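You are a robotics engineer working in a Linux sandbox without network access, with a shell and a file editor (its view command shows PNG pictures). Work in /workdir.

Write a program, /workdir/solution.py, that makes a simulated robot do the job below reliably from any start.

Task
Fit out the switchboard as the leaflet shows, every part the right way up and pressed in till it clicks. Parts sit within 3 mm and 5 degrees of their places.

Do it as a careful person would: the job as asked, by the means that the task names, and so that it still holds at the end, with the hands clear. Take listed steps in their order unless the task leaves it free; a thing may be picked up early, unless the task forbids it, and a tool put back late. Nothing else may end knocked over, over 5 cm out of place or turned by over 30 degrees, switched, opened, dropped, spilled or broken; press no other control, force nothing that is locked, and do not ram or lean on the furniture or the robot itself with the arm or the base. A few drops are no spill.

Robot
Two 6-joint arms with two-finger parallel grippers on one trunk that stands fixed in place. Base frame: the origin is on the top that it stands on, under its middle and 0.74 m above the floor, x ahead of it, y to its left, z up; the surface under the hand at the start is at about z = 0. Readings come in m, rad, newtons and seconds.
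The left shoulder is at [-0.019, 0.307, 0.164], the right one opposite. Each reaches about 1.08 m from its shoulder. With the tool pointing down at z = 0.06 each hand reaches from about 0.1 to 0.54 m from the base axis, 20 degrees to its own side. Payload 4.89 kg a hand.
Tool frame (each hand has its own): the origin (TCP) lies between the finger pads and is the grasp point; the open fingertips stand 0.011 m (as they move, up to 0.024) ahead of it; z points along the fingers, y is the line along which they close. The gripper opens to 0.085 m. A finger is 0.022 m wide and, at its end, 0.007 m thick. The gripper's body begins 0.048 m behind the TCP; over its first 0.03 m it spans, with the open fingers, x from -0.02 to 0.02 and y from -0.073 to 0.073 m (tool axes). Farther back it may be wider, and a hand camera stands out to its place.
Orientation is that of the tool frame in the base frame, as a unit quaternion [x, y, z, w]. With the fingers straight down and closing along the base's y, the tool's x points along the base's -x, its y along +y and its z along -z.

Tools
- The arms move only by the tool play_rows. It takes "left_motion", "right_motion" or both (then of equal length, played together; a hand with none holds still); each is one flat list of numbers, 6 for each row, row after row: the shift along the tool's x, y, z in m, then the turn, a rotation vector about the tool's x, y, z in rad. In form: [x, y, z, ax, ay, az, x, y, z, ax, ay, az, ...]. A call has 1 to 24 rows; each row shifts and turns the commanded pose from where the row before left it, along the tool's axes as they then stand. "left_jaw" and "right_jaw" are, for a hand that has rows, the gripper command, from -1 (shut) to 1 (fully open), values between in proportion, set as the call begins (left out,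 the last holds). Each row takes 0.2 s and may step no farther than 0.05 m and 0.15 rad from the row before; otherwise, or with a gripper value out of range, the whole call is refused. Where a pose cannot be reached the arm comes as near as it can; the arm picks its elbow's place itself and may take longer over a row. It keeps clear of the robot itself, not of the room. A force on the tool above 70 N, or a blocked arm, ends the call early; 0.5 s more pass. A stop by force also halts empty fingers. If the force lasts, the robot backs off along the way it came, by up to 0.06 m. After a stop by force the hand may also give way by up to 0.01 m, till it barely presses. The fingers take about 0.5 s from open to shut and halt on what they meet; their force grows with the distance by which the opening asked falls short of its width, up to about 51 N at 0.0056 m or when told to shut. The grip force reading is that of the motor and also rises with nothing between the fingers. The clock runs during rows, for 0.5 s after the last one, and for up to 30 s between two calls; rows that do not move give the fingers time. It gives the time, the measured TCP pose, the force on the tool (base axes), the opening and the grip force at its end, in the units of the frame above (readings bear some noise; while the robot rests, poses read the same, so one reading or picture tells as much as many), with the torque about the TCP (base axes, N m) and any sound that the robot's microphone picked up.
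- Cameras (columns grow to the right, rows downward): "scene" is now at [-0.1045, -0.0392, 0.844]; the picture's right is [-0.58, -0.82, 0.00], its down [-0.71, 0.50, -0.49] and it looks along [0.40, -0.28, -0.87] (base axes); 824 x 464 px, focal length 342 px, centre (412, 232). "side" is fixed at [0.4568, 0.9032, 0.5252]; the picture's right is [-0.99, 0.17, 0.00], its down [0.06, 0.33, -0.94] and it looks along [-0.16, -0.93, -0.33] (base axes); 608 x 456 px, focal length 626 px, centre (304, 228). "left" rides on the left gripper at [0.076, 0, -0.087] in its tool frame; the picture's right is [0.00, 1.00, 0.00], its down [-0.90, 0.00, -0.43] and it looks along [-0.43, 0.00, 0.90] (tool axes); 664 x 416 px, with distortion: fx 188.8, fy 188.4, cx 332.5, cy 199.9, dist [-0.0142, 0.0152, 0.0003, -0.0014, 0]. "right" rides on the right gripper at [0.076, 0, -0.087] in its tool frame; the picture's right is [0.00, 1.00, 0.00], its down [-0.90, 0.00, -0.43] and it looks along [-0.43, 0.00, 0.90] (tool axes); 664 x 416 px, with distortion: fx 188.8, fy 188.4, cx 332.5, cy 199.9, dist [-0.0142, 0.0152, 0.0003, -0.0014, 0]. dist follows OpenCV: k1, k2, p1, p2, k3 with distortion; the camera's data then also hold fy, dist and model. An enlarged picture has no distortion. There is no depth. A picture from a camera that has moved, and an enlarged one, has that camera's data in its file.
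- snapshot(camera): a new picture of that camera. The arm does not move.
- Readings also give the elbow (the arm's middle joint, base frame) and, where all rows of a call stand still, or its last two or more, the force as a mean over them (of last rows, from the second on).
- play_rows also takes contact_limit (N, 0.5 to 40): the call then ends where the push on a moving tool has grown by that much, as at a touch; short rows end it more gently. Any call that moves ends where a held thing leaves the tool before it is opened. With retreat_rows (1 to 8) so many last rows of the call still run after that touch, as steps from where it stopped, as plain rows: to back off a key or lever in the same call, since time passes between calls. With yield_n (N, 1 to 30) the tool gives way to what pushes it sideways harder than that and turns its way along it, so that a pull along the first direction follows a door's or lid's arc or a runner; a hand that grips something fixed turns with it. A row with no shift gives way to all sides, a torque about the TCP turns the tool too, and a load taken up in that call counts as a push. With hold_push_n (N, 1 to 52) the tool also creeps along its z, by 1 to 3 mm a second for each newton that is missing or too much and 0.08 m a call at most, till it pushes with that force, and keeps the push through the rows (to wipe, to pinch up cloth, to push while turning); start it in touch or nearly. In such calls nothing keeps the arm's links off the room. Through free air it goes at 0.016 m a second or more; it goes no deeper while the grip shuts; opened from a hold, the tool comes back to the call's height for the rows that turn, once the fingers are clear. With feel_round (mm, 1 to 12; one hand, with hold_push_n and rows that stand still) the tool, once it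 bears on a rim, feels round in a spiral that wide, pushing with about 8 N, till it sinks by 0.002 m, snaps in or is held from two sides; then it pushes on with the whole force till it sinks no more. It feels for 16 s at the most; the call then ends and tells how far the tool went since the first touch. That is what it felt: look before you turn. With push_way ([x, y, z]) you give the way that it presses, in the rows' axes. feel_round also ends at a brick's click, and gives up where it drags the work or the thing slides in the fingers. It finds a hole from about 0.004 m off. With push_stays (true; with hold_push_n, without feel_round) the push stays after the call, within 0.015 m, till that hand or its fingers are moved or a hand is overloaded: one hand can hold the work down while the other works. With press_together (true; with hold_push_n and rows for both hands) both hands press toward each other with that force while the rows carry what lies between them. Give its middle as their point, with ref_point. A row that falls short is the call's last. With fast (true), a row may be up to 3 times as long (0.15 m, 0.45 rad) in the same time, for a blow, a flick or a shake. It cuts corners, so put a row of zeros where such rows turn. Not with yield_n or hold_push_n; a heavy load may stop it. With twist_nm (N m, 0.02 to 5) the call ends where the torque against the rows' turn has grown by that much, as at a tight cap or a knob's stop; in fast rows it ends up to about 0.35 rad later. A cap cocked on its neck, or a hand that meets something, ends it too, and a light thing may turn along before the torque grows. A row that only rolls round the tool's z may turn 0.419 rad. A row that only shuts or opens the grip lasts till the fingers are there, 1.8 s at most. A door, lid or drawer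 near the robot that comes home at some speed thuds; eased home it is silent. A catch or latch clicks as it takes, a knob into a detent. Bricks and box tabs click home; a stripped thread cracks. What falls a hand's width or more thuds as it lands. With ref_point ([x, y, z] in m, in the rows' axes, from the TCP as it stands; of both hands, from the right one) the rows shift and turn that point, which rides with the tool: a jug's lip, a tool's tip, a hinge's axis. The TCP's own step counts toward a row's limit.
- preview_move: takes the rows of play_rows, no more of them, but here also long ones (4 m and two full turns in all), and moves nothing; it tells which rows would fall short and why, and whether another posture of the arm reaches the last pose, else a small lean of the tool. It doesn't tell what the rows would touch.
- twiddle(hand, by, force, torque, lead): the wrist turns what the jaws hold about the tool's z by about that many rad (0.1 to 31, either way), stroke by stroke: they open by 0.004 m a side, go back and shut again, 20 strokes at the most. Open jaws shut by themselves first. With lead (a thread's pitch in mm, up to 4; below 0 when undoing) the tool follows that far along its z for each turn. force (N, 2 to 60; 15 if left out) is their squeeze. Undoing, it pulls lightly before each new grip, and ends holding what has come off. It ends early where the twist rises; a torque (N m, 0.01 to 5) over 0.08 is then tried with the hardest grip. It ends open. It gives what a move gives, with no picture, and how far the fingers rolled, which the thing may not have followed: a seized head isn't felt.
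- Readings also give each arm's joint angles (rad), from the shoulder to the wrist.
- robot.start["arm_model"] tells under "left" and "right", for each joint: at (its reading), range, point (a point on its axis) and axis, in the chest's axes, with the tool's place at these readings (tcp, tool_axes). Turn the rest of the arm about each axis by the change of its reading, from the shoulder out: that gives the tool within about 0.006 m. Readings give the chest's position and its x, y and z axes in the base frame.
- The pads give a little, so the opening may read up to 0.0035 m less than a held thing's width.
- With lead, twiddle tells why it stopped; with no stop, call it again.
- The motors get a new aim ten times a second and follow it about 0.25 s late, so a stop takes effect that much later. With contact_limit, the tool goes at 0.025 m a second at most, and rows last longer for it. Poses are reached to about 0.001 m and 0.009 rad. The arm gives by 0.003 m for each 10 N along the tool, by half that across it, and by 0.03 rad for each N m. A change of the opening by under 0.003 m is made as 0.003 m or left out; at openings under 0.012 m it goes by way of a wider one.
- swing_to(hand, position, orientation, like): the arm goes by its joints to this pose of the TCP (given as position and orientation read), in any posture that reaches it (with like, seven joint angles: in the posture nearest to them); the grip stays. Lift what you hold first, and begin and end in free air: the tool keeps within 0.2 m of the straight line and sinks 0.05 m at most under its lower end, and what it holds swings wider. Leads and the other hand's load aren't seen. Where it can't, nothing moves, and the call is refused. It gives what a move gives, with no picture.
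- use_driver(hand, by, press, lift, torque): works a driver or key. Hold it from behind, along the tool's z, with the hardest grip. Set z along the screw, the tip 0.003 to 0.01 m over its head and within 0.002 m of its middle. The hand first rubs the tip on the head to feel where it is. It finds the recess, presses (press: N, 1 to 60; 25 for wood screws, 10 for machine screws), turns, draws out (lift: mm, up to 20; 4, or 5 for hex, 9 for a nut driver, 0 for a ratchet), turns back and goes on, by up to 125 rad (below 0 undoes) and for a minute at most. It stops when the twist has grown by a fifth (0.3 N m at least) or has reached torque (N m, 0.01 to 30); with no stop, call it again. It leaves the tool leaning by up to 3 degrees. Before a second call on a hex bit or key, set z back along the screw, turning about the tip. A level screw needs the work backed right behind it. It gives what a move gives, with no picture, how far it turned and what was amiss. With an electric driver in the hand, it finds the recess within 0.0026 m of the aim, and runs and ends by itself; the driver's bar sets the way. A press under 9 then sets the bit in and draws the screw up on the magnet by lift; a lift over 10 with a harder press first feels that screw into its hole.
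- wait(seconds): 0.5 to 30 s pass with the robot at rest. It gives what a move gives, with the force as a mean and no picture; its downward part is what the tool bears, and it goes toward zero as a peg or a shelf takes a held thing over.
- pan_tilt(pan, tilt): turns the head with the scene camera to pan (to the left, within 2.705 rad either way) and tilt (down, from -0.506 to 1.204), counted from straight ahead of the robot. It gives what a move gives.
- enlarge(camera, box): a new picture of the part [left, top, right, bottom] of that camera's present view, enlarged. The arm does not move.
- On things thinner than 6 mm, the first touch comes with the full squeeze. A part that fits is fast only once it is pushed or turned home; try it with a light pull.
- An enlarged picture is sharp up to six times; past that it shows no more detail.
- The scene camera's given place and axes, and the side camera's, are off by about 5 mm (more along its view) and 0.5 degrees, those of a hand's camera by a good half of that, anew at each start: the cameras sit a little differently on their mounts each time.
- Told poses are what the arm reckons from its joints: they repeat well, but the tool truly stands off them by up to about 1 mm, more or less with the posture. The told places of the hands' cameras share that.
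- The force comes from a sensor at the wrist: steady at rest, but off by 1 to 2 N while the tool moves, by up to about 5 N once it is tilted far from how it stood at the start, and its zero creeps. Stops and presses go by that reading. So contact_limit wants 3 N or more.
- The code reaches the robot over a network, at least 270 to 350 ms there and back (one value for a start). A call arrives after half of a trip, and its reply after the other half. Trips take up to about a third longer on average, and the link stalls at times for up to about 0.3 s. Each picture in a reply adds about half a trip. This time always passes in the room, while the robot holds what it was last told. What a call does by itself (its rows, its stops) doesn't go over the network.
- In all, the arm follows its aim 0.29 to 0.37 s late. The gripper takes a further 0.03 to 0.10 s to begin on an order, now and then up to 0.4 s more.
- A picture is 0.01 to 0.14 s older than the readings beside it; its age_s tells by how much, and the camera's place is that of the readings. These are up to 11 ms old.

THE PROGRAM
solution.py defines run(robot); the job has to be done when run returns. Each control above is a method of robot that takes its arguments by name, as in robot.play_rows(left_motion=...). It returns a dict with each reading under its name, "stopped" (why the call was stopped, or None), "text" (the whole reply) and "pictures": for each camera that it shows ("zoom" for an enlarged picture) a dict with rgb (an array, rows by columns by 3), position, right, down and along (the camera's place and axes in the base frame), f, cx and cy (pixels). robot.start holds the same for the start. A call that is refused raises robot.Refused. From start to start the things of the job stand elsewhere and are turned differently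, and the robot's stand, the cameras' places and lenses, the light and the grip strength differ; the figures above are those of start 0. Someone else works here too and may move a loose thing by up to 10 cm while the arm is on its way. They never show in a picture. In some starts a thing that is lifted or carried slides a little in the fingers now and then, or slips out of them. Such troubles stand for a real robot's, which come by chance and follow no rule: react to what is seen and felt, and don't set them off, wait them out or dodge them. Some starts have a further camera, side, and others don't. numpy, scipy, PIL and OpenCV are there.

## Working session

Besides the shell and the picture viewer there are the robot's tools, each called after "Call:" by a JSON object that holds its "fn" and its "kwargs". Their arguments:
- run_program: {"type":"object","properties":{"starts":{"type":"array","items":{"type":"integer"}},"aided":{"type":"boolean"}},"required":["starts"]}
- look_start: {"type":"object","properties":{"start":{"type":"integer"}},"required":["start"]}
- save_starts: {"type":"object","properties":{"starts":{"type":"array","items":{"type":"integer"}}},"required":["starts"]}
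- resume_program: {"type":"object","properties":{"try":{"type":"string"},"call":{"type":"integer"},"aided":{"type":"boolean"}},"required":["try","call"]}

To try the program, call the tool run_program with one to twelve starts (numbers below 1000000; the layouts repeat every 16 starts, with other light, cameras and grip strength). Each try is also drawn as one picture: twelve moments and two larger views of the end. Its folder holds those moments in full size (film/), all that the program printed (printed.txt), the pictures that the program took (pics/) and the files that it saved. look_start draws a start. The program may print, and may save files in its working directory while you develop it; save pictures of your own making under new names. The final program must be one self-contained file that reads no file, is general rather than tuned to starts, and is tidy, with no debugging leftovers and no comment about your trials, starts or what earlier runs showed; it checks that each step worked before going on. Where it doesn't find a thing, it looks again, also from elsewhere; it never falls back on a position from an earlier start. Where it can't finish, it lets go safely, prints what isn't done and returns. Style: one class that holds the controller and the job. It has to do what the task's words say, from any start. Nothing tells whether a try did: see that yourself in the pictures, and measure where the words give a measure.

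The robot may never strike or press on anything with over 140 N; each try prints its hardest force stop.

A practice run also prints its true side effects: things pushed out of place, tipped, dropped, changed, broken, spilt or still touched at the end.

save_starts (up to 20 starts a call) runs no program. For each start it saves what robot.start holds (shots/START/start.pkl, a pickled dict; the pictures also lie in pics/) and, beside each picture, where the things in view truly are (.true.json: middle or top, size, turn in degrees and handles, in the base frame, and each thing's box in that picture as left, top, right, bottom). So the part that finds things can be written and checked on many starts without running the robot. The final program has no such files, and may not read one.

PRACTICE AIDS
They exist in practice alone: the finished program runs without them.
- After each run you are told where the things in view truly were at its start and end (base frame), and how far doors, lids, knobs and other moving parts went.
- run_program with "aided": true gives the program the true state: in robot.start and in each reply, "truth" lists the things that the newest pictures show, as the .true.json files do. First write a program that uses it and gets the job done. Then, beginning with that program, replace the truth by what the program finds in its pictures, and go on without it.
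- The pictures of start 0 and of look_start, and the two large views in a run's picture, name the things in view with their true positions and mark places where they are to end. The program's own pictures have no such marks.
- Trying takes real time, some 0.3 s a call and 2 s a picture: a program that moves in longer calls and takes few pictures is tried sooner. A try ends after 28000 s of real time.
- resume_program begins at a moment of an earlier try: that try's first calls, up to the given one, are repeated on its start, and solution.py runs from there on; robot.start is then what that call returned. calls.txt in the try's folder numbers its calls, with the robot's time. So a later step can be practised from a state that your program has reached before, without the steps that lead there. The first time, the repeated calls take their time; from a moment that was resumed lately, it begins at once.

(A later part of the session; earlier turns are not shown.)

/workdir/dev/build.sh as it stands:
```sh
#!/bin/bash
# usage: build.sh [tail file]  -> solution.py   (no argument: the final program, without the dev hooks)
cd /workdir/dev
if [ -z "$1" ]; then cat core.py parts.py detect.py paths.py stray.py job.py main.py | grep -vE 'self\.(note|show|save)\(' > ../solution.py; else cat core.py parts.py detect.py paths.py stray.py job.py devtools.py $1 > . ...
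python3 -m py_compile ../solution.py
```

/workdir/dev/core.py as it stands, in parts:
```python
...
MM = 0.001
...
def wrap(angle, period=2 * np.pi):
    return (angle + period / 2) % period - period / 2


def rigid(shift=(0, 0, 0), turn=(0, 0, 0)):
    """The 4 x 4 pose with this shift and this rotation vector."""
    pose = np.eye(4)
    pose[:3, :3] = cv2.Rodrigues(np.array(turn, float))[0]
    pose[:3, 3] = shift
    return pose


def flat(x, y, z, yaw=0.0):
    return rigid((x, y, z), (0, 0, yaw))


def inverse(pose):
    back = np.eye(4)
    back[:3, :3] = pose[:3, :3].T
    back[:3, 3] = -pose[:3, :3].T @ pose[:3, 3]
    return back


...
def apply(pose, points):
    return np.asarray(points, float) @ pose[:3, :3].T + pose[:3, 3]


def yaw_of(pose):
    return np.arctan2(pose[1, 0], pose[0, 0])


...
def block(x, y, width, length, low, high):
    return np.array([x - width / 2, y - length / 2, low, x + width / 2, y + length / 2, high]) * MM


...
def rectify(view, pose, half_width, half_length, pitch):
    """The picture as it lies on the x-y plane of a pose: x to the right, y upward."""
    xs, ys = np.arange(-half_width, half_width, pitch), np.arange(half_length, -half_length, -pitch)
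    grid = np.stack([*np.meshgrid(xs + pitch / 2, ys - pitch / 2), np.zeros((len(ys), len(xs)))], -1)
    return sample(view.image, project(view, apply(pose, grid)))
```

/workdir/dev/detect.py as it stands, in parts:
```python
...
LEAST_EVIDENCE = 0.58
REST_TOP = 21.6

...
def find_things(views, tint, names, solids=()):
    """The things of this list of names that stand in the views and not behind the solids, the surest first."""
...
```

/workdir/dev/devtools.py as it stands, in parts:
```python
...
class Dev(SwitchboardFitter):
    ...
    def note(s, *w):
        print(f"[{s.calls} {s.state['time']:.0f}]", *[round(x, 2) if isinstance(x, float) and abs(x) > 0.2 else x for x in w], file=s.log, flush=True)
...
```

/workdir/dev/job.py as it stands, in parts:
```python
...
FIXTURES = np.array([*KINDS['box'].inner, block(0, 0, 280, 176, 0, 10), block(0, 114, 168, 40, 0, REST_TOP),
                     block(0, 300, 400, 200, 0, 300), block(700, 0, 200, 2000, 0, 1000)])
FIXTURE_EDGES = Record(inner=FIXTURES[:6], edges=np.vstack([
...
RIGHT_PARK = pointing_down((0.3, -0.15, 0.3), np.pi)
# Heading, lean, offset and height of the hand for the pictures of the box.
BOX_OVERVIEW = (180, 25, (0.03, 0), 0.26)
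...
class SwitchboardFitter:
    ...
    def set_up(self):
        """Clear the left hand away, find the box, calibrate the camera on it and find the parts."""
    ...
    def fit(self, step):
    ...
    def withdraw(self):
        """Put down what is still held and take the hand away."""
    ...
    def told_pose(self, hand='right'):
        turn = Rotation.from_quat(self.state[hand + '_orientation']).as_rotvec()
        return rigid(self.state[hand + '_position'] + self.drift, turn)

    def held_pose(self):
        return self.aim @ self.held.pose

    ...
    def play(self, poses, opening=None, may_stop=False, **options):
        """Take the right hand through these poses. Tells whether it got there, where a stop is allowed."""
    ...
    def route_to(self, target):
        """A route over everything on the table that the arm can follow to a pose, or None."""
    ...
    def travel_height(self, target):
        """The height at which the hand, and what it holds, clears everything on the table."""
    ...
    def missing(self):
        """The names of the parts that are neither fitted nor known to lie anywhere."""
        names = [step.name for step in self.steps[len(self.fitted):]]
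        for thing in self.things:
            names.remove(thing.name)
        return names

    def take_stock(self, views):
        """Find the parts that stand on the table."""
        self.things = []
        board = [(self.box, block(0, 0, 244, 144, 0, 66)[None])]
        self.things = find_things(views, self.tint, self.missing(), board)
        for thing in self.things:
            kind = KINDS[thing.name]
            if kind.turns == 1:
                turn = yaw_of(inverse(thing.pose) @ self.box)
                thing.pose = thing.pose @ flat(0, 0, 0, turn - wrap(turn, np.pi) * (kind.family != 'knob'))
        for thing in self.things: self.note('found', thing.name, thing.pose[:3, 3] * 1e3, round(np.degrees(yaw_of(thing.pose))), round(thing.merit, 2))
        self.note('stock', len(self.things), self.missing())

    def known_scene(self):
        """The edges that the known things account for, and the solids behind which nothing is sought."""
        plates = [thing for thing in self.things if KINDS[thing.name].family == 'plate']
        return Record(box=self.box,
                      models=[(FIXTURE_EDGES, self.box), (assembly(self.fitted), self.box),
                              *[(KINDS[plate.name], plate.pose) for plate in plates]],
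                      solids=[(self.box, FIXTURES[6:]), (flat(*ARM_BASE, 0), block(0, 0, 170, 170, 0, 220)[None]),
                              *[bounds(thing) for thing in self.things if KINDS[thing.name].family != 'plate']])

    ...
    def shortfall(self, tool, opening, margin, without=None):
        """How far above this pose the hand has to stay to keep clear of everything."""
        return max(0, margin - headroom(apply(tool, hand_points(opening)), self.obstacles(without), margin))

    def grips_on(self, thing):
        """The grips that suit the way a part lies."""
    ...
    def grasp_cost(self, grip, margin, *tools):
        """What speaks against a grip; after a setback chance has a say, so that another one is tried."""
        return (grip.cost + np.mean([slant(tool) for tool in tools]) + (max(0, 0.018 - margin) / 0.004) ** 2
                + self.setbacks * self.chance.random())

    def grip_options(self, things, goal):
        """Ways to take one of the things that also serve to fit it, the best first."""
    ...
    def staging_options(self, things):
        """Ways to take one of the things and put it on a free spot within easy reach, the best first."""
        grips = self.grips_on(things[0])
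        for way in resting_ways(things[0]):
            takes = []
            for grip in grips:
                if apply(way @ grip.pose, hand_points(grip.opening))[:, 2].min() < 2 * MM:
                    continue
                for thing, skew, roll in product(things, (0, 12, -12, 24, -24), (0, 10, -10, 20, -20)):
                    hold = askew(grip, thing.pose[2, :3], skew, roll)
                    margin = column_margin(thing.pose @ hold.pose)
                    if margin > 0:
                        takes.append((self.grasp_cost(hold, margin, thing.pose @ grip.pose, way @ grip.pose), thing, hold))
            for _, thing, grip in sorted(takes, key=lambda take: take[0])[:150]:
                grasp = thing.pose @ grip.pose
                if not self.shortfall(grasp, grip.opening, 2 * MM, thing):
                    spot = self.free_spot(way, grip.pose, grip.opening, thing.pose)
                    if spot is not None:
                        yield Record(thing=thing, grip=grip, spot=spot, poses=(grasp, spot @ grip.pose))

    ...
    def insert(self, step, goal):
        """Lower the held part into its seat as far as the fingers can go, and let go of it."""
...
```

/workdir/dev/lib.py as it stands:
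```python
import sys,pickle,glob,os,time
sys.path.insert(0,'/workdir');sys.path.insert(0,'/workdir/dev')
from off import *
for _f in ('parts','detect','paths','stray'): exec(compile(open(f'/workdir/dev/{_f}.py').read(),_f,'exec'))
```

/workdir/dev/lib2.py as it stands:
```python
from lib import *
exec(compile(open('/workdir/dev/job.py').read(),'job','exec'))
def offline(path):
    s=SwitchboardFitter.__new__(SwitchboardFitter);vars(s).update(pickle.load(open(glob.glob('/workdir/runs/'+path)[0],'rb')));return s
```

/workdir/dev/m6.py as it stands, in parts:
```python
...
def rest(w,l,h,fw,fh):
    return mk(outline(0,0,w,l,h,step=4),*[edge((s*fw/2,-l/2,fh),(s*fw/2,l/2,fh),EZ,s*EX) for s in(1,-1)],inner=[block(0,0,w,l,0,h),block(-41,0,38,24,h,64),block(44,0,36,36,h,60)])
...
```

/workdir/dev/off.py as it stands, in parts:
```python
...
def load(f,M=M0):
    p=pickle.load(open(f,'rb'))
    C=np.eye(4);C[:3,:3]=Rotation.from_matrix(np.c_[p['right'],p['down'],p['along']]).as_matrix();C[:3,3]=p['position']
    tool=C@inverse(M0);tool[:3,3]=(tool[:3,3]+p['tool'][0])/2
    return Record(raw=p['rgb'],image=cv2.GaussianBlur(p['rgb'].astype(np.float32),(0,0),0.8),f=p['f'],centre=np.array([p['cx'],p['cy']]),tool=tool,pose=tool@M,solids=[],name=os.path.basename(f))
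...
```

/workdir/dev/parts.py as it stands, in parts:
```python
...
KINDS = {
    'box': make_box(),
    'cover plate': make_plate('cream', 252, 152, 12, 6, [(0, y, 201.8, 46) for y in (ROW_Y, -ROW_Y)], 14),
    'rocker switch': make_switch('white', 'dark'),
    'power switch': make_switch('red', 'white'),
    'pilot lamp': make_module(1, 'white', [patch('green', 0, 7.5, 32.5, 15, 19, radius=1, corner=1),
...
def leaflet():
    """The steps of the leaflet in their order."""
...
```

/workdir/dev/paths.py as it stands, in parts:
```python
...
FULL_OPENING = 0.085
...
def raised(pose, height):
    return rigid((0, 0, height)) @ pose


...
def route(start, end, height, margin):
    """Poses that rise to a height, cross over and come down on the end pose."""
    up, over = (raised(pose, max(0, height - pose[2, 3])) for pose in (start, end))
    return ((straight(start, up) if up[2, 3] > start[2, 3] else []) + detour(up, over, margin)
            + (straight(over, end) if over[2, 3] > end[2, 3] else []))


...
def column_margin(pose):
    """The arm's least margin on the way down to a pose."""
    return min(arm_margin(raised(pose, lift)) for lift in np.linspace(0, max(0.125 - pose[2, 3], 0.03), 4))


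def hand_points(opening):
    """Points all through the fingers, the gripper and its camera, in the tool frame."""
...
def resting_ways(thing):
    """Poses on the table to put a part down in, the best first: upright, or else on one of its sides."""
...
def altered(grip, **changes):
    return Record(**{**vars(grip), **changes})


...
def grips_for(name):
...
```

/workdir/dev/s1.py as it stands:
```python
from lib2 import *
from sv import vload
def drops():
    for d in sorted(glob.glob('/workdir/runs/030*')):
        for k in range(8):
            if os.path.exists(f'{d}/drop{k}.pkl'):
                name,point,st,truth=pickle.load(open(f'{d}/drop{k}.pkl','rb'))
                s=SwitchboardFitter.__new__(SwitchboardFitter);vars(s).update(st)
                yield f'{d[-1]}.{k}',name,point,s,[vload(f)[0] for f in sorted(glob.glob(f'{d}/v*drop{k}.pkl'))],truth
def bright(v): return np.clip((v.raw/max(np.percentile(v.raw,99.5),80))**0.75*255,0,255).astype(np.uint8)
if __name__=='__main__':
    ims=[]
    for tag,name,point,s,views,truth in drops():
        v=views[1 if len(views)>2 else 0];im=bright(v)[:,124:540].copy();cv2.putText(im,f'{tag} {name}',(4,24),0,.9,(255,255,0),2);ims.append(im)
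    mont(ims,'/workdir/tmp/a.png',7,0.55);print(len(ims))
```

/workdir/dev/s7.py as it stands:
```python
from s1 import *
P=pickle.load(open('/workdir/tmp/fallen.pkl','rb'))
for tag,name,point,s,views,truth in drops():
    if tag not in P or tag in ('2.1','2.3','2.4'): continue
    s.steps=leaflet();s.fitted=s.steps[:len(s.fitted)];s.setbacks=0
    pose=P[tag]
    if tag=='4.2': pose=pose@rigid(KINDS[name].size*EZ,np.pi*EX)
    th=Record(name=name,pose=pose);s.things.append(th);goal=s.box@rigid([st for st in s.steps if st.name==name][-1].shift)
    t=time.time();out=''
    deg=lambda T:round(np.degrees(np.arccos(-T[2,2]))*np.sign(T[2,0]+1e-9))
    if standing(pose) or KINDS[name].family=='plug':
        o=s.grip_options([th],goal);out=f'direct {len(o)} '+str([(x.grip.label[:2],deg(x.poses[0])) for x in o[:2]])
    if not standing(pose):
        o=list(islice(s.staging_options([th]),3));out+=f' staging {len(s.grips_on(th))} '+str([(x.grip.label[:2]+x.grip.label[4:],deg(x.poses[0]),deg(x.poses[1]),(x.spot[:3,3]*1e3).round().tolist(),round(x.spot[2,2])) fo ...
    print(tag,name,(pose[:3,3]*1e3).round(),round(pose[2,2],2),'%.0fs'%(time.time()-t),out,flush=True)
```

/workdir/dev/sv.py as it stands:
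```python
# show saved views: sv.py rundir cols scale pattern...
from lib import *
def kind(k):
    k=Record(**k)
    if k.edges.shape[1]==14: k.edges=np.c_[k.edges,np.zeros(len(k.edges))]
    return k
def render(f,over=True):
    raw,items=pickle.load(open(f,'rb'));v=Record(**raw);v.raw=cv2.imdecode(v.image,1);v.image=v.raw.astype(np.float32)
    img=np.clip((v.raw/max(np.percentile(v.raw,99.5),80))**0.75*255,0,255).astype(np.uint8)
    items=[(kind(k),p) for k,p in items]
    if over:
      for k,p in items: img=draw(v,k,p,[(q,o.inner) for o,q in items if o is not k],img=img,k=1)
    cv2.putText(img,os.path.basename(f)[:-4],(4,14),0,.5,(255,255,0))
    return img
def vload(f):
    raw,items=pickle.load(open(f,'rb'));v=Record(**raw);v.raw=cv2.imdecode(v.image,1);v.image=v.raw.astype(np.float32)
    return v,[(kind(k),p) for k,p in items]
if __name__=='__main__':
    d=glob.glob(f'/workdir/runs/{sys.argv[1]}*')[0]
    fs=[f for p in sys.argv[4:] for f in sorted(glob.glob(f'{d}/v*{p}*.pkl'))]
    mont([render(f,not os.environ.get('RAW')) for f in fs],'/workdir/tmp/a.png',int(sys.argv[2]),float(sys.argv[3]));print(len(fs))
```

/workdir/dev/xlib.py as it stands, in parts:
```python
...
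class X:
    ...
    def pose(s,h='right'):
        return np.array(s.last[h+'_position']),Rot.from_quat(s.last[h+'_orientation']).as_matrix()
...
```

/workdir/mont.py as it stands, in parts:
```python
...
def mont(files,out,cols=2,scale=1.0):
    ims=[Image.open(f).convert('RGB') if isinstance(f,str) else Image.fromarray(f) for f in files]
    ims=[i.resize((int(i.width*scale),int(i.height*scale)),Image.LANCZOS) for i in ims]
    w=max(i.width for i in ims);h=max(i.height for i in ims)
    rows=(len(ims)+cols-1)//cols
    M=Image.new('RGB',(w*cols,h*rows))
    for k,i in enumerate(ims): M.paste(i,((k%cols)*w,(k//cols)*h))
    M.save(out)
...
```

```bash
cd /workdir/dev; sed -i 's/np.mean(\[slant(tool) for tool in tools\])/max(slant(tool) for tool in tools)/' job.py; cat > s8.py <<'E'
from s1 import *
P=pickle.load(open('/workdir/tmp/fallen.pkl','rb'))
deg=lambda T:round(np.degrees(np.arccos(-T[2,2]))*np.sign(T[2,0]+1e-9))
for tag,name,point,s,views,truth in drops():
    if tag not in ('0.3','2.2','2.0'): continue
    s.steps=leaflet();s.fitted=s.steps[:len(s.fitted)];s.setbacks=0
    th=Record(name=name,pose=P[tag]);s.things.append(th);goal=s.box@rigid([st for st in s.steps if st.name==name][-1].shift)
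    print(tag,name,th.pose[:3].round(2).tolist())
    way=next(resting_ways(th)) if tag!='0.3' else list(resting_ways(th))[1]
    if tag=='2.0': way=goal
    for g in s.grips_on(th):
        T=th.pose@g.pose;U=way@g.pose
        if U[2,2]<-0.2: print('  ',g.label[:2],deg(T),deg(U),'lift %.1f'%(g.cost*3),'margin %.0f'%(column_margin(T)*1e3),'low %.0f'%(apply(U,hand_points(g.opening))[:,2].min()*1e3), 'm2 %.0f'%(column_margin(U)*1e3) if tag=='2.0' else '')
    if tag=='0.3': print([(g.label[:2],deg(th.pose@g.pose)) for g in s.grips_on(th)])
E
python3 s8.py
```

```text
0.3 charging port [[-0.08, -1.0, -0.0, 0.21], [-1.0, 0.08, 0.0, -0.05], [-0.0, 0.0, -1.0, 0.03]]
   (180, -168) 12 -78 lift 0.0 margin 183 low -67 
   (180, -160) 20 -70 lift 0.0 margin 186 low -51 
   (180, -152) 28 -62 lift 0.0 margin 183 low -33 
   (180, -144) 36 -54 lift 0.0 margin 176 low -15 
   (180, -136) 44 -46 lift 0.0 margin 164 low 1 
   (180, -128) 52 -38 lift 0.0 margin 147 low 2 
   (0, 144) -36 54 lift 4.1 margin 60 low 0 
   (0, 152) -28 62 lift 0.0 margin 71 low -0 
   (0, 160) -20 70 lift 0.0 margin 83 low -0 
   (0, 168) -12 78 lift 0.0 margin 94 low -12 
[((0, -176), 4), ((180, -176), 4), ((0, -168), 12), ((180, -168), 12), ((0, -160), 20), ((180, -160), 20), ((0, -152), 28), ((180, -152), 28), ((0, -144), 36), ((180, -144), 36), ((0, -136), 44), ((180, -136), 44), ((0, -128), 52), ((180, -128), 52), ((180, 128), -52), ((180, 136), -44), ((0, 144), -36), ((180, 144), -36), ((0, 152), -28), ((180, 152), -28), ((0, 160), -20), ((180, 160), -20), ((0, 168), -12), ((180, 168), -12), ((0, 176), -4), ((180, 176), -4)]
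2.0 phone adaptor [[0.88, -0.01, -0.47, 0.24], [-0.47, -0.03, -0.88, -0.3], [-0.0, 1.0, -0.03, 0.07]]
   (90, -72) 20 -72 lift 0.0 margin -131 low 31 m2 12
   (90, -64) 28 -64 lift 0.0 margin -145 low 48 m2 25
   (90, -56) 36 -56 lift 0.0 margin -131 low 67 m2 40
   (90, -48) 44 -48 lift 0.8 margin -105 low 86 m2 55
   (90, -40) 52 -40 lift 1.6 margin -86 low 88 m2 71
   (90, -32) 60 -32 lift 2.1 margin -73 low 89 m2 72
   (90, -24) 68 -24 lift 2.4 margin -65 low 90 m2 61
   (270, 24) -68 24 lift 2.4 margin -65 low 90 m2 61
   (270, 32) -60 32 lift 2.1 margin -73 low 89 m2 72
   (270, 40) -52 40 lift 1.6 margin -86 low 88 m2 80
   (270, 48) -44 48 lift 0.8 margin -105 low 87 m2 85
   (270, 56) -36 56 lift 0.0 margin -131 low 86 m2 86
   (270, 64) -28 64 lift 0.0 margin -145 low 86 m2 87
   (270, 72) -20 72 lift 0.0 margin -131 low 84 m2 88
2.2 fan regulator [[0.02, -0.32, 0.95, 0.31], [-0.0, -0.95, -0.32, -0.19], [1.0, 0.0, -0.02, 0.02]]
```

```bash
cd /workdir/dev; ls ../shots/0/pics | head; python3 - <<'E'
from lib import *
ims=[]
for k in (0,1,2,5,7,10):
    fs=glob.glob(f'/workdir/shots/{k}/pics/*scene.png');ims.append(cv2.imread(fs[0])[...,::-1])
mont(ims,'/workdir/tmp/a.png',3,0.62)
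E
```

```text
000_left.json
000_left.png
000_left.true.json
000_right.json
000_right.png
000_right.true.json
000_scene.json
000_scene.png
000_scene.true.json
000_side.json
```

View /workdir/tmp/a.png

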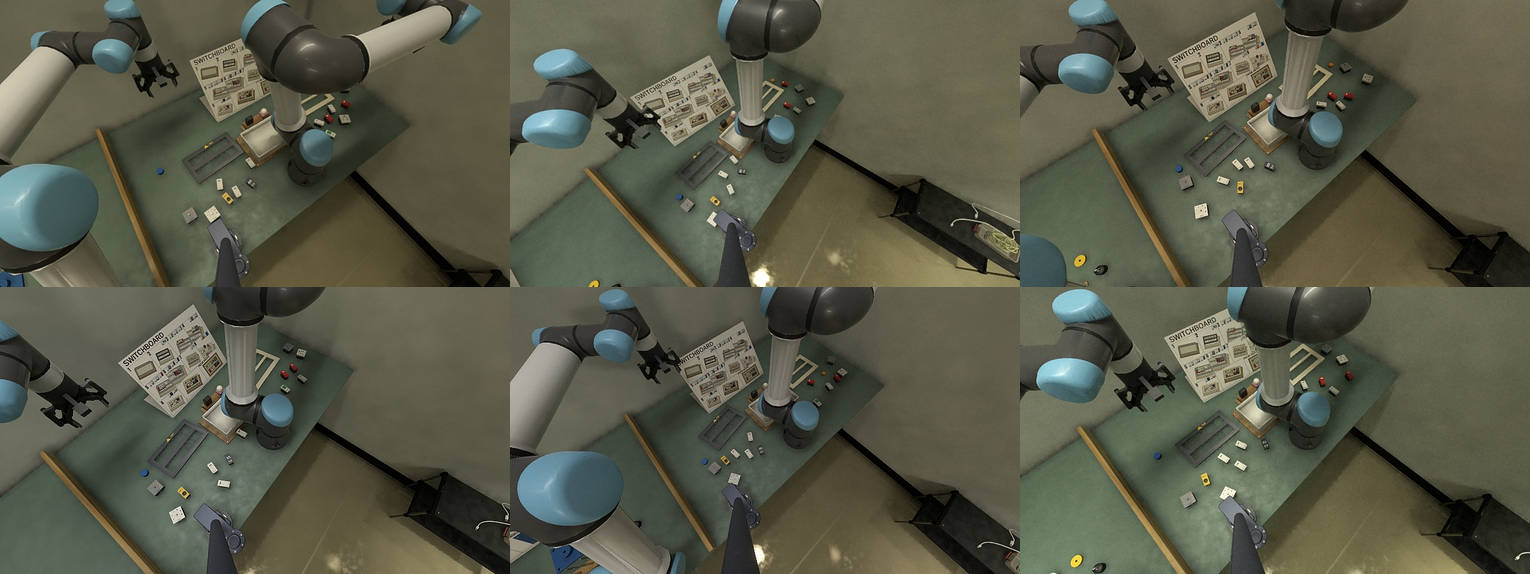

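```bash
cd /workdir/dev; python3 - <<'E'
from lib import *
import json
def view(k,cam):
    f=f'/workdir/shots/{k}/pics/000_{cam}'
    if not os.path.exists(f+'.png'): return None
    p=pickle.load(open(f'/workdir/shots/{k}/start.pkl','rb'))['pictures'][cam]
    C=np.eye(4);C[:3,:3]=np.c_[p['right'],p['down'],p['along']];C[:3,3]=p['position']
    return Record(image=p['rgb'],pose=C,f=p['f'],centre=np.array([p['cx'],p['cy']]))
ims=[]
for k in range(16):
    v=view(k,'scene');im=rectify(v,flat(0.45,-0.4,0,-np.pi/2),0.66,0.25,0.003).copy()
    for x in (0.4,0.5,0.6): cv2.line(im,(0,int((0.7-x)/0.003)),(440,int((0.7-x)/0.003)),(255,255,0),1)
    for y in np.arange(-1,0.3,0.2): cv2.line(im,(int((0.26-y)/0.003),0),(int((0.26-y)/0.003),170),(0,255,255),1)
    cv2.putText(im,str(k),(4,14),0,.5,(255,255,0));ims.append(im)
mont(ims[:9],'/workdir/tmp/a.png',3,1.15)
ims=[view(k,'side').image for k in range(16) if view(k,'side')];mont(ims[:2],'/workdir/tmp/b.png',2,1)
print([(k,view(k,'side').pose[:3,3]) for k in range(16) if view(k,'side')][:2])
E
```

```text
[(0, array([0.46, 0.9 , 0.53])), (1, array([ 0.33, -0.45,  1.16]))]
```

View /workdir/tmp/a.png

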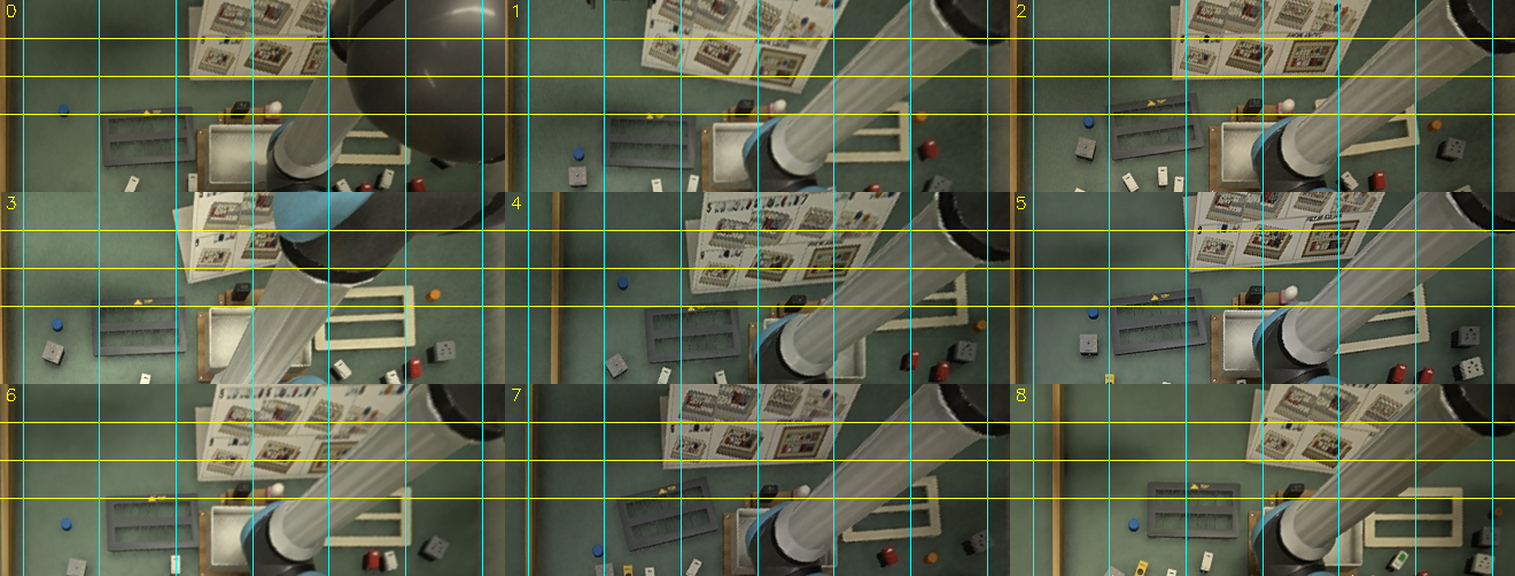

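View /workdir/tmp/b.png

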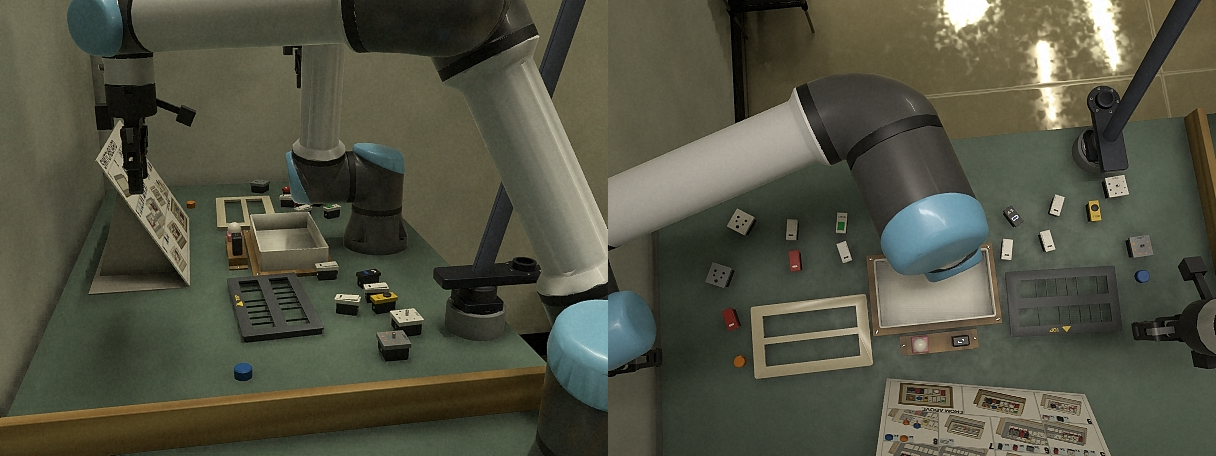

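```bash
cd /workdir/dev; cat > ed.py <<'E'
def sub(path, old, new, count=1):
    t=open(path).read(); assert t.count(old)>=1,(path,old); assert count==0 or t.count(old)==count,(path,old,t.count(old)); open(path,'w').write(t.replace(old,new))
def between(path, start, end, new):
    t=open(path).read(); a=t.index(start); b=t.index(end,a+1); open(path,'w').write(t[:a]+new+t[b:])
E
python3 - <<'E'
from ed import *
sub('job.py','''                     block(0, 300, 400, 200, 0, 300), block(700, 0, 200, 2000, 0, 1000)])''','''                     *[block(-60, 315 + 0.55 * low, 580, 300, low, low + 70) for low in (0, 70, 140, 210)],
                     block(700, 0, 200, 2000, 0, 1000)])''')
sub('job.py','''                if apply(way @ grip.pose, hand_points(grip.opening))[:, 2].min() < 2 * MM:
                    continue
''','''                lift = max(2.5 * MM - apply(way @ grip.pose, hand_points(grip.opening))[:, 2].min(), 0)
                if lift > 5 * MM:
                    continue
                grip = altered(grip, pose=inverse(way) @ raised(way @ grip.pose, lift))
''')
E
python3 s7.py; sed -n 1,30p p6.py
```

```text
0.2 fan regulator [ 313. -215.   -1.] 1.0 0s direct 28 [((0, 0), 0), ((180, 0), 0)]
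0.3 charging port [207. -53.  30.] -1.0 1s  staging 26 [((180, -128, 0, 0), 52, -38, [304.0, -85.0, 11.0], 0)]
0.5 power switch [391. -79.  11.] -0.07 1s  staging 16 [((180, 64, 0, 0), -30, 64, [304.0, -100.0, 0.0], 1)]
0.6 white socket [ 337. -609.   42.] -0.99 1s  staging 48 [((0, 160, 0, 0), -14, 70, [344.0, -185.0, 22.0], 0)]
2.0 phone adaptor [ 238. -296.   70.] -0.03 1s direct 0 [] staging 36 [((270, 104, 0, 0), 12, 14, [312.0, -190.0, 10.0], 0)]
2.2 fan regulator [ 312. -193.   21.] -0.02 2s  staging 18 [((0, -88, 0, 0), 3, 2, [282.0, -99.0, 22.0], 0)]
2.7 rocker switch [ 360. -907.    8.] 0.04 0s  staging 16 [((0, 56, 0, 0), -32, 56, [342.0, -199.0, -0.0], 1)]
4.0 fan regulator [ 266. -445.   62.] 0.69 1s  staging 52 [((90, 64, 0, 0), 38, 64, [343.0, -300.0, 0.0], 1)]
4.1 power switch [ 282. -593.   68.] 0.06 1s  staging 30 [((0, 48, 0, 0), -39, 48, [303.0, -300.0, 0.0], 1)]
4.2 blue knob [ 342. -309.   18.] -1.0 2s  staging 72 [((0, 144, 0, 0), -36, 54, [309.0, -195.0, 14.0], 0)]
4.4 dimmer [354. -71.  -0.] 1.0 0s direct 37 [((0, 0), 1), ((180, 0), -1)]
9.0 power switch [ 274. -432.   68.] 0.04 0s  staging 17 [((180, -32, 0, 0), 56, -32, [302.0, -300.0, 0.0], 1)]
9.1 orange knob [ 268. -576.   58.] 1.0 0s direct 16 [((90, 0), 1), ((135, 0), 1)]
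9.4 charging port [355. -50.  18.] 0.18 0s  staging 26 [((270, -32, 0, 0), 48, -32, [382.0, -200.0, 0.0], 1)]
9.5 rocker switch [ 387. -184.    0.] 1.0 0s direct 3 [((270, 8), 8), ((0, -24), -25)]
from lib2 import *
s=offline('028_start26/state_05.pkl');s.steps=leaflet();s.things=[];s.placed=None
for by in (-0.4,-0.45,-0.5):
  s.box=flat(0.273,by,0,-np.pi/2);print('BOX',by)
  for i,st in enumerate(s.steps):
    s.fitted=s.steps[:i];goal=s.box@rigid(st.shift)
    variants=[grips_for(st.name)]
    if st.kind.family=='plug':
        w,l,_=st.kind.size/MM;top=st.kind.marks[0].corners[0,2]/MM
        variants=[[make_grip((0,0,z),way+t,lean,sp,b) for lean in (0,8,16,24,32,40,48,56,64,-8,-16,-24) for way in (0,180) for t,sp in ((0,l),(90,w))] for z,b in ((top-10,5),(0.6*top,4),(top-7,4))]
    for G in variants:
      o=[]
      for g in G:
        P=goal@g.pose;gap=s.shortfall(P,g.width+4*MM,.7*MM)
        if gap>0.015: continue
        m=column_margin(raised(P,gap))-SEAT_MARGIN
        if st.kind.family=='plug':
            R=(s.box@flat(42*MM*(1 if 'night' in st.name else -1),114*MM,REST_TOP*MM))@g.pose
            m=min(m,column_margin(R))
            if s.shortfall(R,g.opening,2*MM): continue
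        o.append((round(m*1e3),round(gap*1e3),tuple(int(x) for x in g.label[:2]),g.cost))
      good=[x for x in o if x[0]>=3]
      if len(good)<4 or st.kind.family=='plug': print(' ',i,st.name[:8],len(good),[x[:3] for x in sorted(o,reverse=True)[:3]],'cheap',[x[:3] for x in sorted(good,key=lambda x:x[3]+x[1]/5)[:2]])
```

```bash
cd /workdir/dev; cat > p10.py <<'E'
from lib2 import *
seen=set()
for f in sorted(glob.glob('/workdir/runs/0*/state_01.pkl'),reverse=True):
    lay=int(f.split('start')[1].split('/')[0])%16
    if lay in seen: continue
    s=offline(f[14:]);s.steps=leaflet();s.setbacks=0;s.chance=np.random.default_rng(0)
    if len(s.things)<19: continue
    seen.add(lay);out=[];t=time.time()
    for i,st in enumerate(s.steps):
        if i==0: continue
        s.fitted=s.steps[:i];goal=s.box@rigid(st.shift);th=[x for x in s.things if x.name==st.name]
        o=s.grip_options(th,goal)
        if not o:
            p=next(s.staging_options(th),None)
            if p is None: out.append(f'{i}:{st.name} NONE');s.things.remove(th[0]);continue
            out.append(f'{i}:{st.name[:6]} stage{tuple(int(x) for x in p.grip.label)} m{column_margin(p.poses[0])*1e3:.0f}');p.thing.pose=p.spot;o=s.grip_options(th,goal)
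        if len(o)<2: out.append(f'{i}:{st.name[:6]} n{len(o)}')
        s.things=[x for x in s.things if x is not o[0].thing]
    print(lay,'%.0fs'%(time.time()-t),'; '.join(out),flush=True)
E
python3 p10.py
```

```text
9 9s 12:chargi stage(0, 24, 3, 0, 0, 0) m25; 19:night  n1
4 9s 12:chargi stage(0, 32, 3, 0, 0, 0) m25; 19:night  n1
2 9s 1:pilot  stage(180, 40, 3, 0, 0, 0) m13; 19:night  n1
0 8s 19:night  n1
11 9s 1:pilot  n1; 11:rocker stage(180, 16, 3, 0, 0, 0) m22; 16:blue knob NONE; 19:night  n1
8 10s 11:rocker stage(0, 40, 3, 0, 0, 0) m17; 12:chargi stage(0, 16, 3, 0, 0, 0) m28; 19:night  n1
6 8s 11:rocker stage(270, 24, 0, 0, 0, -10) m23; 19:night  n1
1 8s 19:night  n1
3 8s 11:rocker stage(0, 40, 3, 0, -24, 20) m17; 19:night  n1
15 8s 19:night  n1
14 8s 19:night light NONE
13 10s 1:pilot  stage(180, 40, 3, 0, 0, 10) m18; 16:blue knob NONE; 19:night  n1
12 7s 19:night  n1
10 8s 19:night  n1
7 10s 11:rocker stage(180, 48, 3, 0, 0, 0) m16; 12:chargi stage(0, 16, 3, 0, 0, 0) m38; 19:night  n1
```

```bash
cd /workdir/dev; python3 - <<'E'
from lib2 import *
seen=set()
for f in sorted(glob.glob('/workdir/runs/0*/state_01.pkl'),reverse=True):
    lay=int(f.split('start')[1].split('/')[0])%16
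    if lay in seen: continue
    s=offline(f[14:])
    if len(s.things)<19: continue
    seen.add(lay);B=inverse(s.box)
    print(lay,(s.box[:2,3]*1e3).round(),[(t.name[:6],(apply(B,t.pose[:3,3])[:2]*1e3).round().tolist()) for t in s.things if apply(B,t.pose[:3,3])[1]>0.1 and (KINDS[t.name].family!='plug' or lay==14)])
    if lay==14:
        s.steps=leaflet();s.fitted=s.steps[:19];th=[t for t in s.things if t.name=='night light'][0];s.things=[th];goal=s.box@rigid(s.steps[19].shift)
        for g in grips_for('night light'):
            P=goal@g.pose;T=th.pose@g.pose;gap=s.shortfall(P,g.width+4*MM,.7*MM)
            m=[column_margin(raised(P,gap)),column_margin(T)]
            if min(m)>0 and gap<0.02: print('   ',g.label[:2],np.array(m)*1e3,gap*1e3,s.shortfall(T,g.opening,2*MM,th)*1e3)
E
python3 - <<'E'
import sys;sys.path.insert(0,'/workdir/dev')
from lib import *
def view(k,cam):
    p=pickle.load(open(f'/workdir/shots/{k}/start.pkl','rb'))['pictures'][cam]
    C=np.eye(4);C[:3,:3]=np.c_[p['right'],p['down'],p['along']];C[:3,3]=p['position']
    return Record(image=p['rgb'],pose=C,f=p['f'],centre=np.array([p['cx'],p['cy']]))
ims=[]
for k in range(9,16):
    v=view(k,'scene');im=rectify(v,flat(0.45,-0.4,0,-np.pi/2),0.66,0.15,0.003).copy()
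    for x in (0.4,0.5): cv2.line(im,(0,int((0.6-x)/0.003)),(440,int((0.6-x)/0.003)),(255,255,0),1)
    for y in np.arange(-1,0.3,0.2): cv2.line(im,(int((0.26-y)/0.003),0),(int((0.26-y)/0.003),170),(0,255,255),1)
    cv2.putText(im,str(k),(4,14),0,.5,(255,255,0));ims.append(im)
mont(ims[:9],'/workdir/tmp/a.png',3,1.15)
E
```

```text
9 [ 273. -500.] [('blue k', [-444.0, 135.0])]
4 [ 273. -500.] [('cover ', [280.0, 150.0]), ('blue k', [-466.0, 189.0])]
2 [ 272. -399.] []
0 [ 273. -400.] [('blue k', [-489.0, 135.0]), ('orange', [373.0, 216.0])]
11 [ 273. -400.] [('blue k', [-355.0, 170.0]), ('orange', [497.0, 121.0])]
8 [ 272. -500.] []
6 [ 273. -400.] [('orange', [391.0, 184.0])]
1 [ 273. -400.] [('orange', [428.0, 112.0])]
3 [ 272. -400.] [('orange', [458.0, 122.0])]
15 [ 274. -401.] [('blue k', [-478.0, 124.0]), ('orange', [474.0, 185.0])]
14 [ 272. -450.] [('phone ', [-42.0, 114.0]), ('orange', [442.0, 205.0]), ('night ', [42.0, 114.0])]
    (0, 16) [  7.7 162. ] 0.0 0.0
    (270, 16) [ 19.12 128.47] 0.0 18.085935953067672
    (0, 24) [ 15.4  196.26] 0.0 21.64933817090789
    (270, 24) [ 39.65 149.51] 0.0 18.63519151941577
    (0, 32) [ 22.71 191.48] 0.0 59.97614875607074
    (270, 32) [ 52.56 156.71] 0.8564399531270092 18.051697933694932
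    (0, 40) [ 33.79 181.98] 0.0 108.13194729571255
    (270, 40) [ 58.65 153.46] 1.8088039590947744 20.081117318927053
    (0, 48) [ 45.26 167.72] 0.0 153.66283373919262
    (270, 48) [ 63.45 151.04] 2.5709644283068442 25.386440081769948
    (0, 56) [ 45.7  148.79] 0.33258508807452397 178.0687758969653
    (270, 56) [ 67.21 149.04] 3.128086774174686 59.09012857942973
    (90, -16) [ 19.12 106.32] 0.0 18.085935953067665
    (180, -16) [  7.7  106.92] 0.0 106.45521993596806
    (90, -24) [39.65 90.68] 0.0 18.635191519415756
    (180, -24) [15.4  92.41] 0.0 133.67186865793883
13 [ 273. -400.] [('orange', [341.0, 202.0]), ('blue k', [-380.0, 203.0])]
12 [ 272. -399.] [('blue k', [-413.0, 197.0]), ('orange', [474.0, 155.0])]
10 [ 273. -399.] [('blue k', [-480.0, 153.0]), ('orange', [349.0, 205.0])]
7 [ 273. -450.] []
```

View /workdir/tmp/a.png

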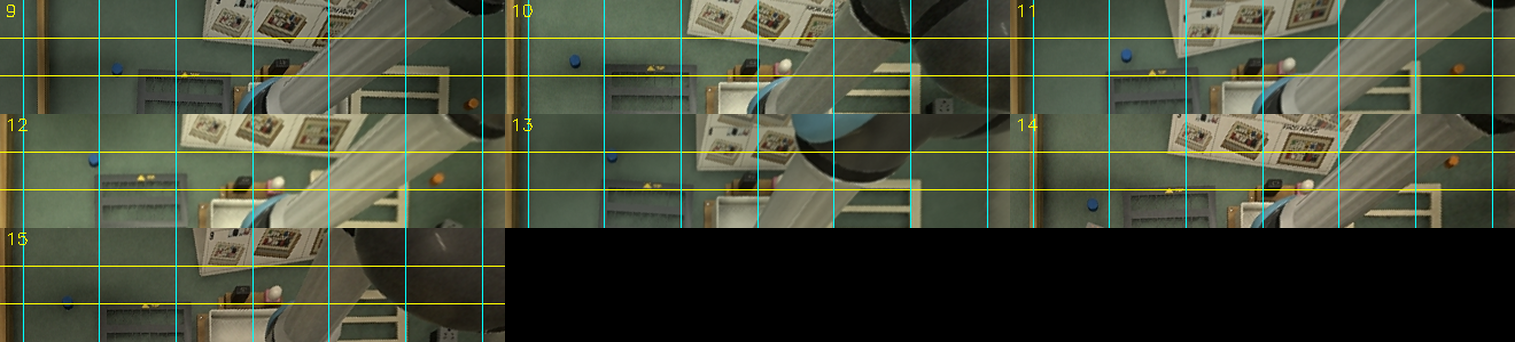

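```bash
cd /workdir/dev; python3 - <<'E'
from ed import *
sub('job.py','''*[block(-60, 315 + 0.55 * low, 580, 300, low, low + 70) for low in (0, 70, 140, 210)],''','''*[block(-30, 315 + 0.55 * low, 520, 300, low, 1.6 * low + 40) for low in (0, 40, 100, 170)],''')
E
python3 p10.py | cut -c1-150
cat > d2.py <<'E'
class Dropper(Dev):
    """Dev only: lets go of parts on the way, to exercise the recovery."""
    todo = None
    def carry(s, target):
        if s.todo and s.held.chances > 0 and s.held.kind.family != 'plate':
            s.todo = None
            way = s.route_to(target @ inverse(s.held.pose)) or route(s.aim, target @ inverse(s.held.pose), s.travel_height(target @ inverse(s.held.pose)), 0.07)
            k = int(s.rng.integers(0, len(way) - 1))
            if k: s.play(way[:k])
            s.note('DROP', s.held.name, s.held_pose()[:3, 3] * 1e3)
            s.play(way[k:k + 2], FULL_OPENING, may_stop=True); s.play([s.aim], 0, may_stop=True)
            raise RuntimeError('dropped on purpose')
        super().carry(target)
def run(robot):
    s = Dropper(robot); s.set_up(); s.rng = np.random.default_rng(int(abs(s.mount[0, 3]) * 1e8))
    chosen = {*s.rng.choice(range(1, 15), 3, replace=False), 16 + s.rng.integers(2), 18 + s.rng.integers(2)}
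    try:
        for index, step in enumerate(s.steps):
            s.todo = index in chosen
            s.fit(step)
    except (RuntimeError, LookupError, robot.Refused) as e:
        s.note('GIVING UP', e)
    s.withdraw(); s.note('cpu', time.process_time(), 'fitted', len(s.fitted))
E
./build.sh d2.py
```

```text
9 9s 12:chargi stage(0, 24, 3, 0, 0, 0) m25; 19:night  n1
4 9s 12:chargi stage(0, 32, 3, 0, 0, 0) m25; 19:night  n1
2 9s 1:pilot  stage(180, 40, 3, 0, 0, 0) m13; 19:night  n1
0 8s 19:night  n1
11 8s 1:pilot  n1; 11:rocker stage(180, 16, 3, 0, 0, 0) m22; 19:night  n1
8 11s 11:rocker stage(0, 40, 3, 0, 0, 0) m17; 12:chargi stage(0, 16, 3, 0, 0, 0) m28; 19:night  n1
6 9s 11:rocker stage(270, 24, 0, 0, 0, -10) m23; 19:night  n1
1 8s 19:night  n1
3 9s 11:rocker stage(0, 40, 3, 0, -24, 20) m17; 19:night  n1
15 8s 19:night  n1
14 8s 19:night light NONE
13 9s 1:pilot  stage(180, 40, 3, 0, 0, 10) m18; 19:night  n1
12 8s 19:night  n1
10 9s 19:night  n1
7 10s 11:rocker stage(180, 48, 3, 0, 0, 0) m16; 12:chargi stage(0, 16, 3, 0, 0, 0) m38; 19:night  n1
```

```bash
cd /workdir/dev; grep -h 'found night' ../runs/02[89]*/log.txt ../runs/030*/log.txt | awk '{print $(NF-1)}' | sort -n | uniq -c; grep -H 'found night' ../runs/02[89]*_start{30,14}/log.txt ../runs/030*/log.txt 2>/dev/null| cut -c1-150; grep -E 'grip|pick night|found night' ../runs/028_start30/log.txt | tail -3 | cut -c1-200;  grep -h 'found phone' ../runs/02[89]*/log.txt ../runs/030*/log.txt | awk '{print $(NF-1)}' | sort -n | uniq -c
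```

```text
      1 -171
      2 -92
      8 -91
     18 -90
     11 -89
      1 -88
../runs/028_start30/log.txt:[20 38] found night light [ 386.25 -491.83   21.58] -171 0.28
../runs/028_start30/log.txt:[319 565] found night light [ 385.65 -492.46   21.58] -89 0.27
../runs/030_start0/log.txt:[29 39] found night light [ 387.18 -441.71   21.6 ] -90 0.3
../runs/030_start2/log.txt:[29 40] found night light [ 386.38 -440.53   21.57] -91 0.31
../runs/030_start2/log.txt:[240 364] found night light [ 385.76 -439.83   21.6 ] -89 0.32
../runs/030_start4/log.txt:[29 38] found night light [ 386.95 -542.4    21.56] -90 0.31
../runs/030_start9/log.txt:[29 39] found night light [ 386.27 -541.8    21.57] -90 0.3
[511 893] pick night light [ -0.05  -0.63   1.1    0.    -0.   -17.99] 0.85 [1.]
[522 910] grip (270, 16, np.float64(0.0), np.float64(0.0))
[524 912] pick night light [ 2.05  4.48  3.29  0.   -0.    6.36] 0.47 [0.73]
      3 -91
     38 -90
      1 -89
```

```bash
cd /workdir/dev; python3 - <<'E'
from ed import *
between('job.py','    def take_stock','    def known_scene','''    def take_stock(self, views):
        """Find the parts that stand on the table, and the plugs that stand in their rest."""
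        self.things = []
        board = [(self.box, block(0, 0, 244, 144, 0, 66)[None])]
        for thing in find_things(views, self.tint, self.missing(), board):
            kind, turn = KINDS[thing.name], yaw_of(inverse(thing.pose) @ self.box)
            if kind.turns == 1:
                thing.pose = thing.pose @ flat(0, 0, 0, turn - wrap(turn, np.pi) * (kind.family == 'plate'))
            place = apply(inverse(self.box), thing.pose[:3, 3]) / MM
            if kind.family != 'plug' or abs(place[0]) < 60 and abs(place[1] - REST_Y) < 10:
                self.things.append(thing)
        for thing in self.things: self.note('found', thing.name, thing.pose[:3, 3] * 1e3, round(np.degrees(yaw_of(thing.pose))), round(thing.merit, 2))
        self.note('stock', len(self.things), self.missing())

''')
sub('job.py','0, 114, ','0, REST_Y, ',3)
sub('detect.py','REST_TOP = 21.6','REST_Y, REST_TOP = 114, 21.6')
E
./build.sh d2.py
```

```text
(no output)
```

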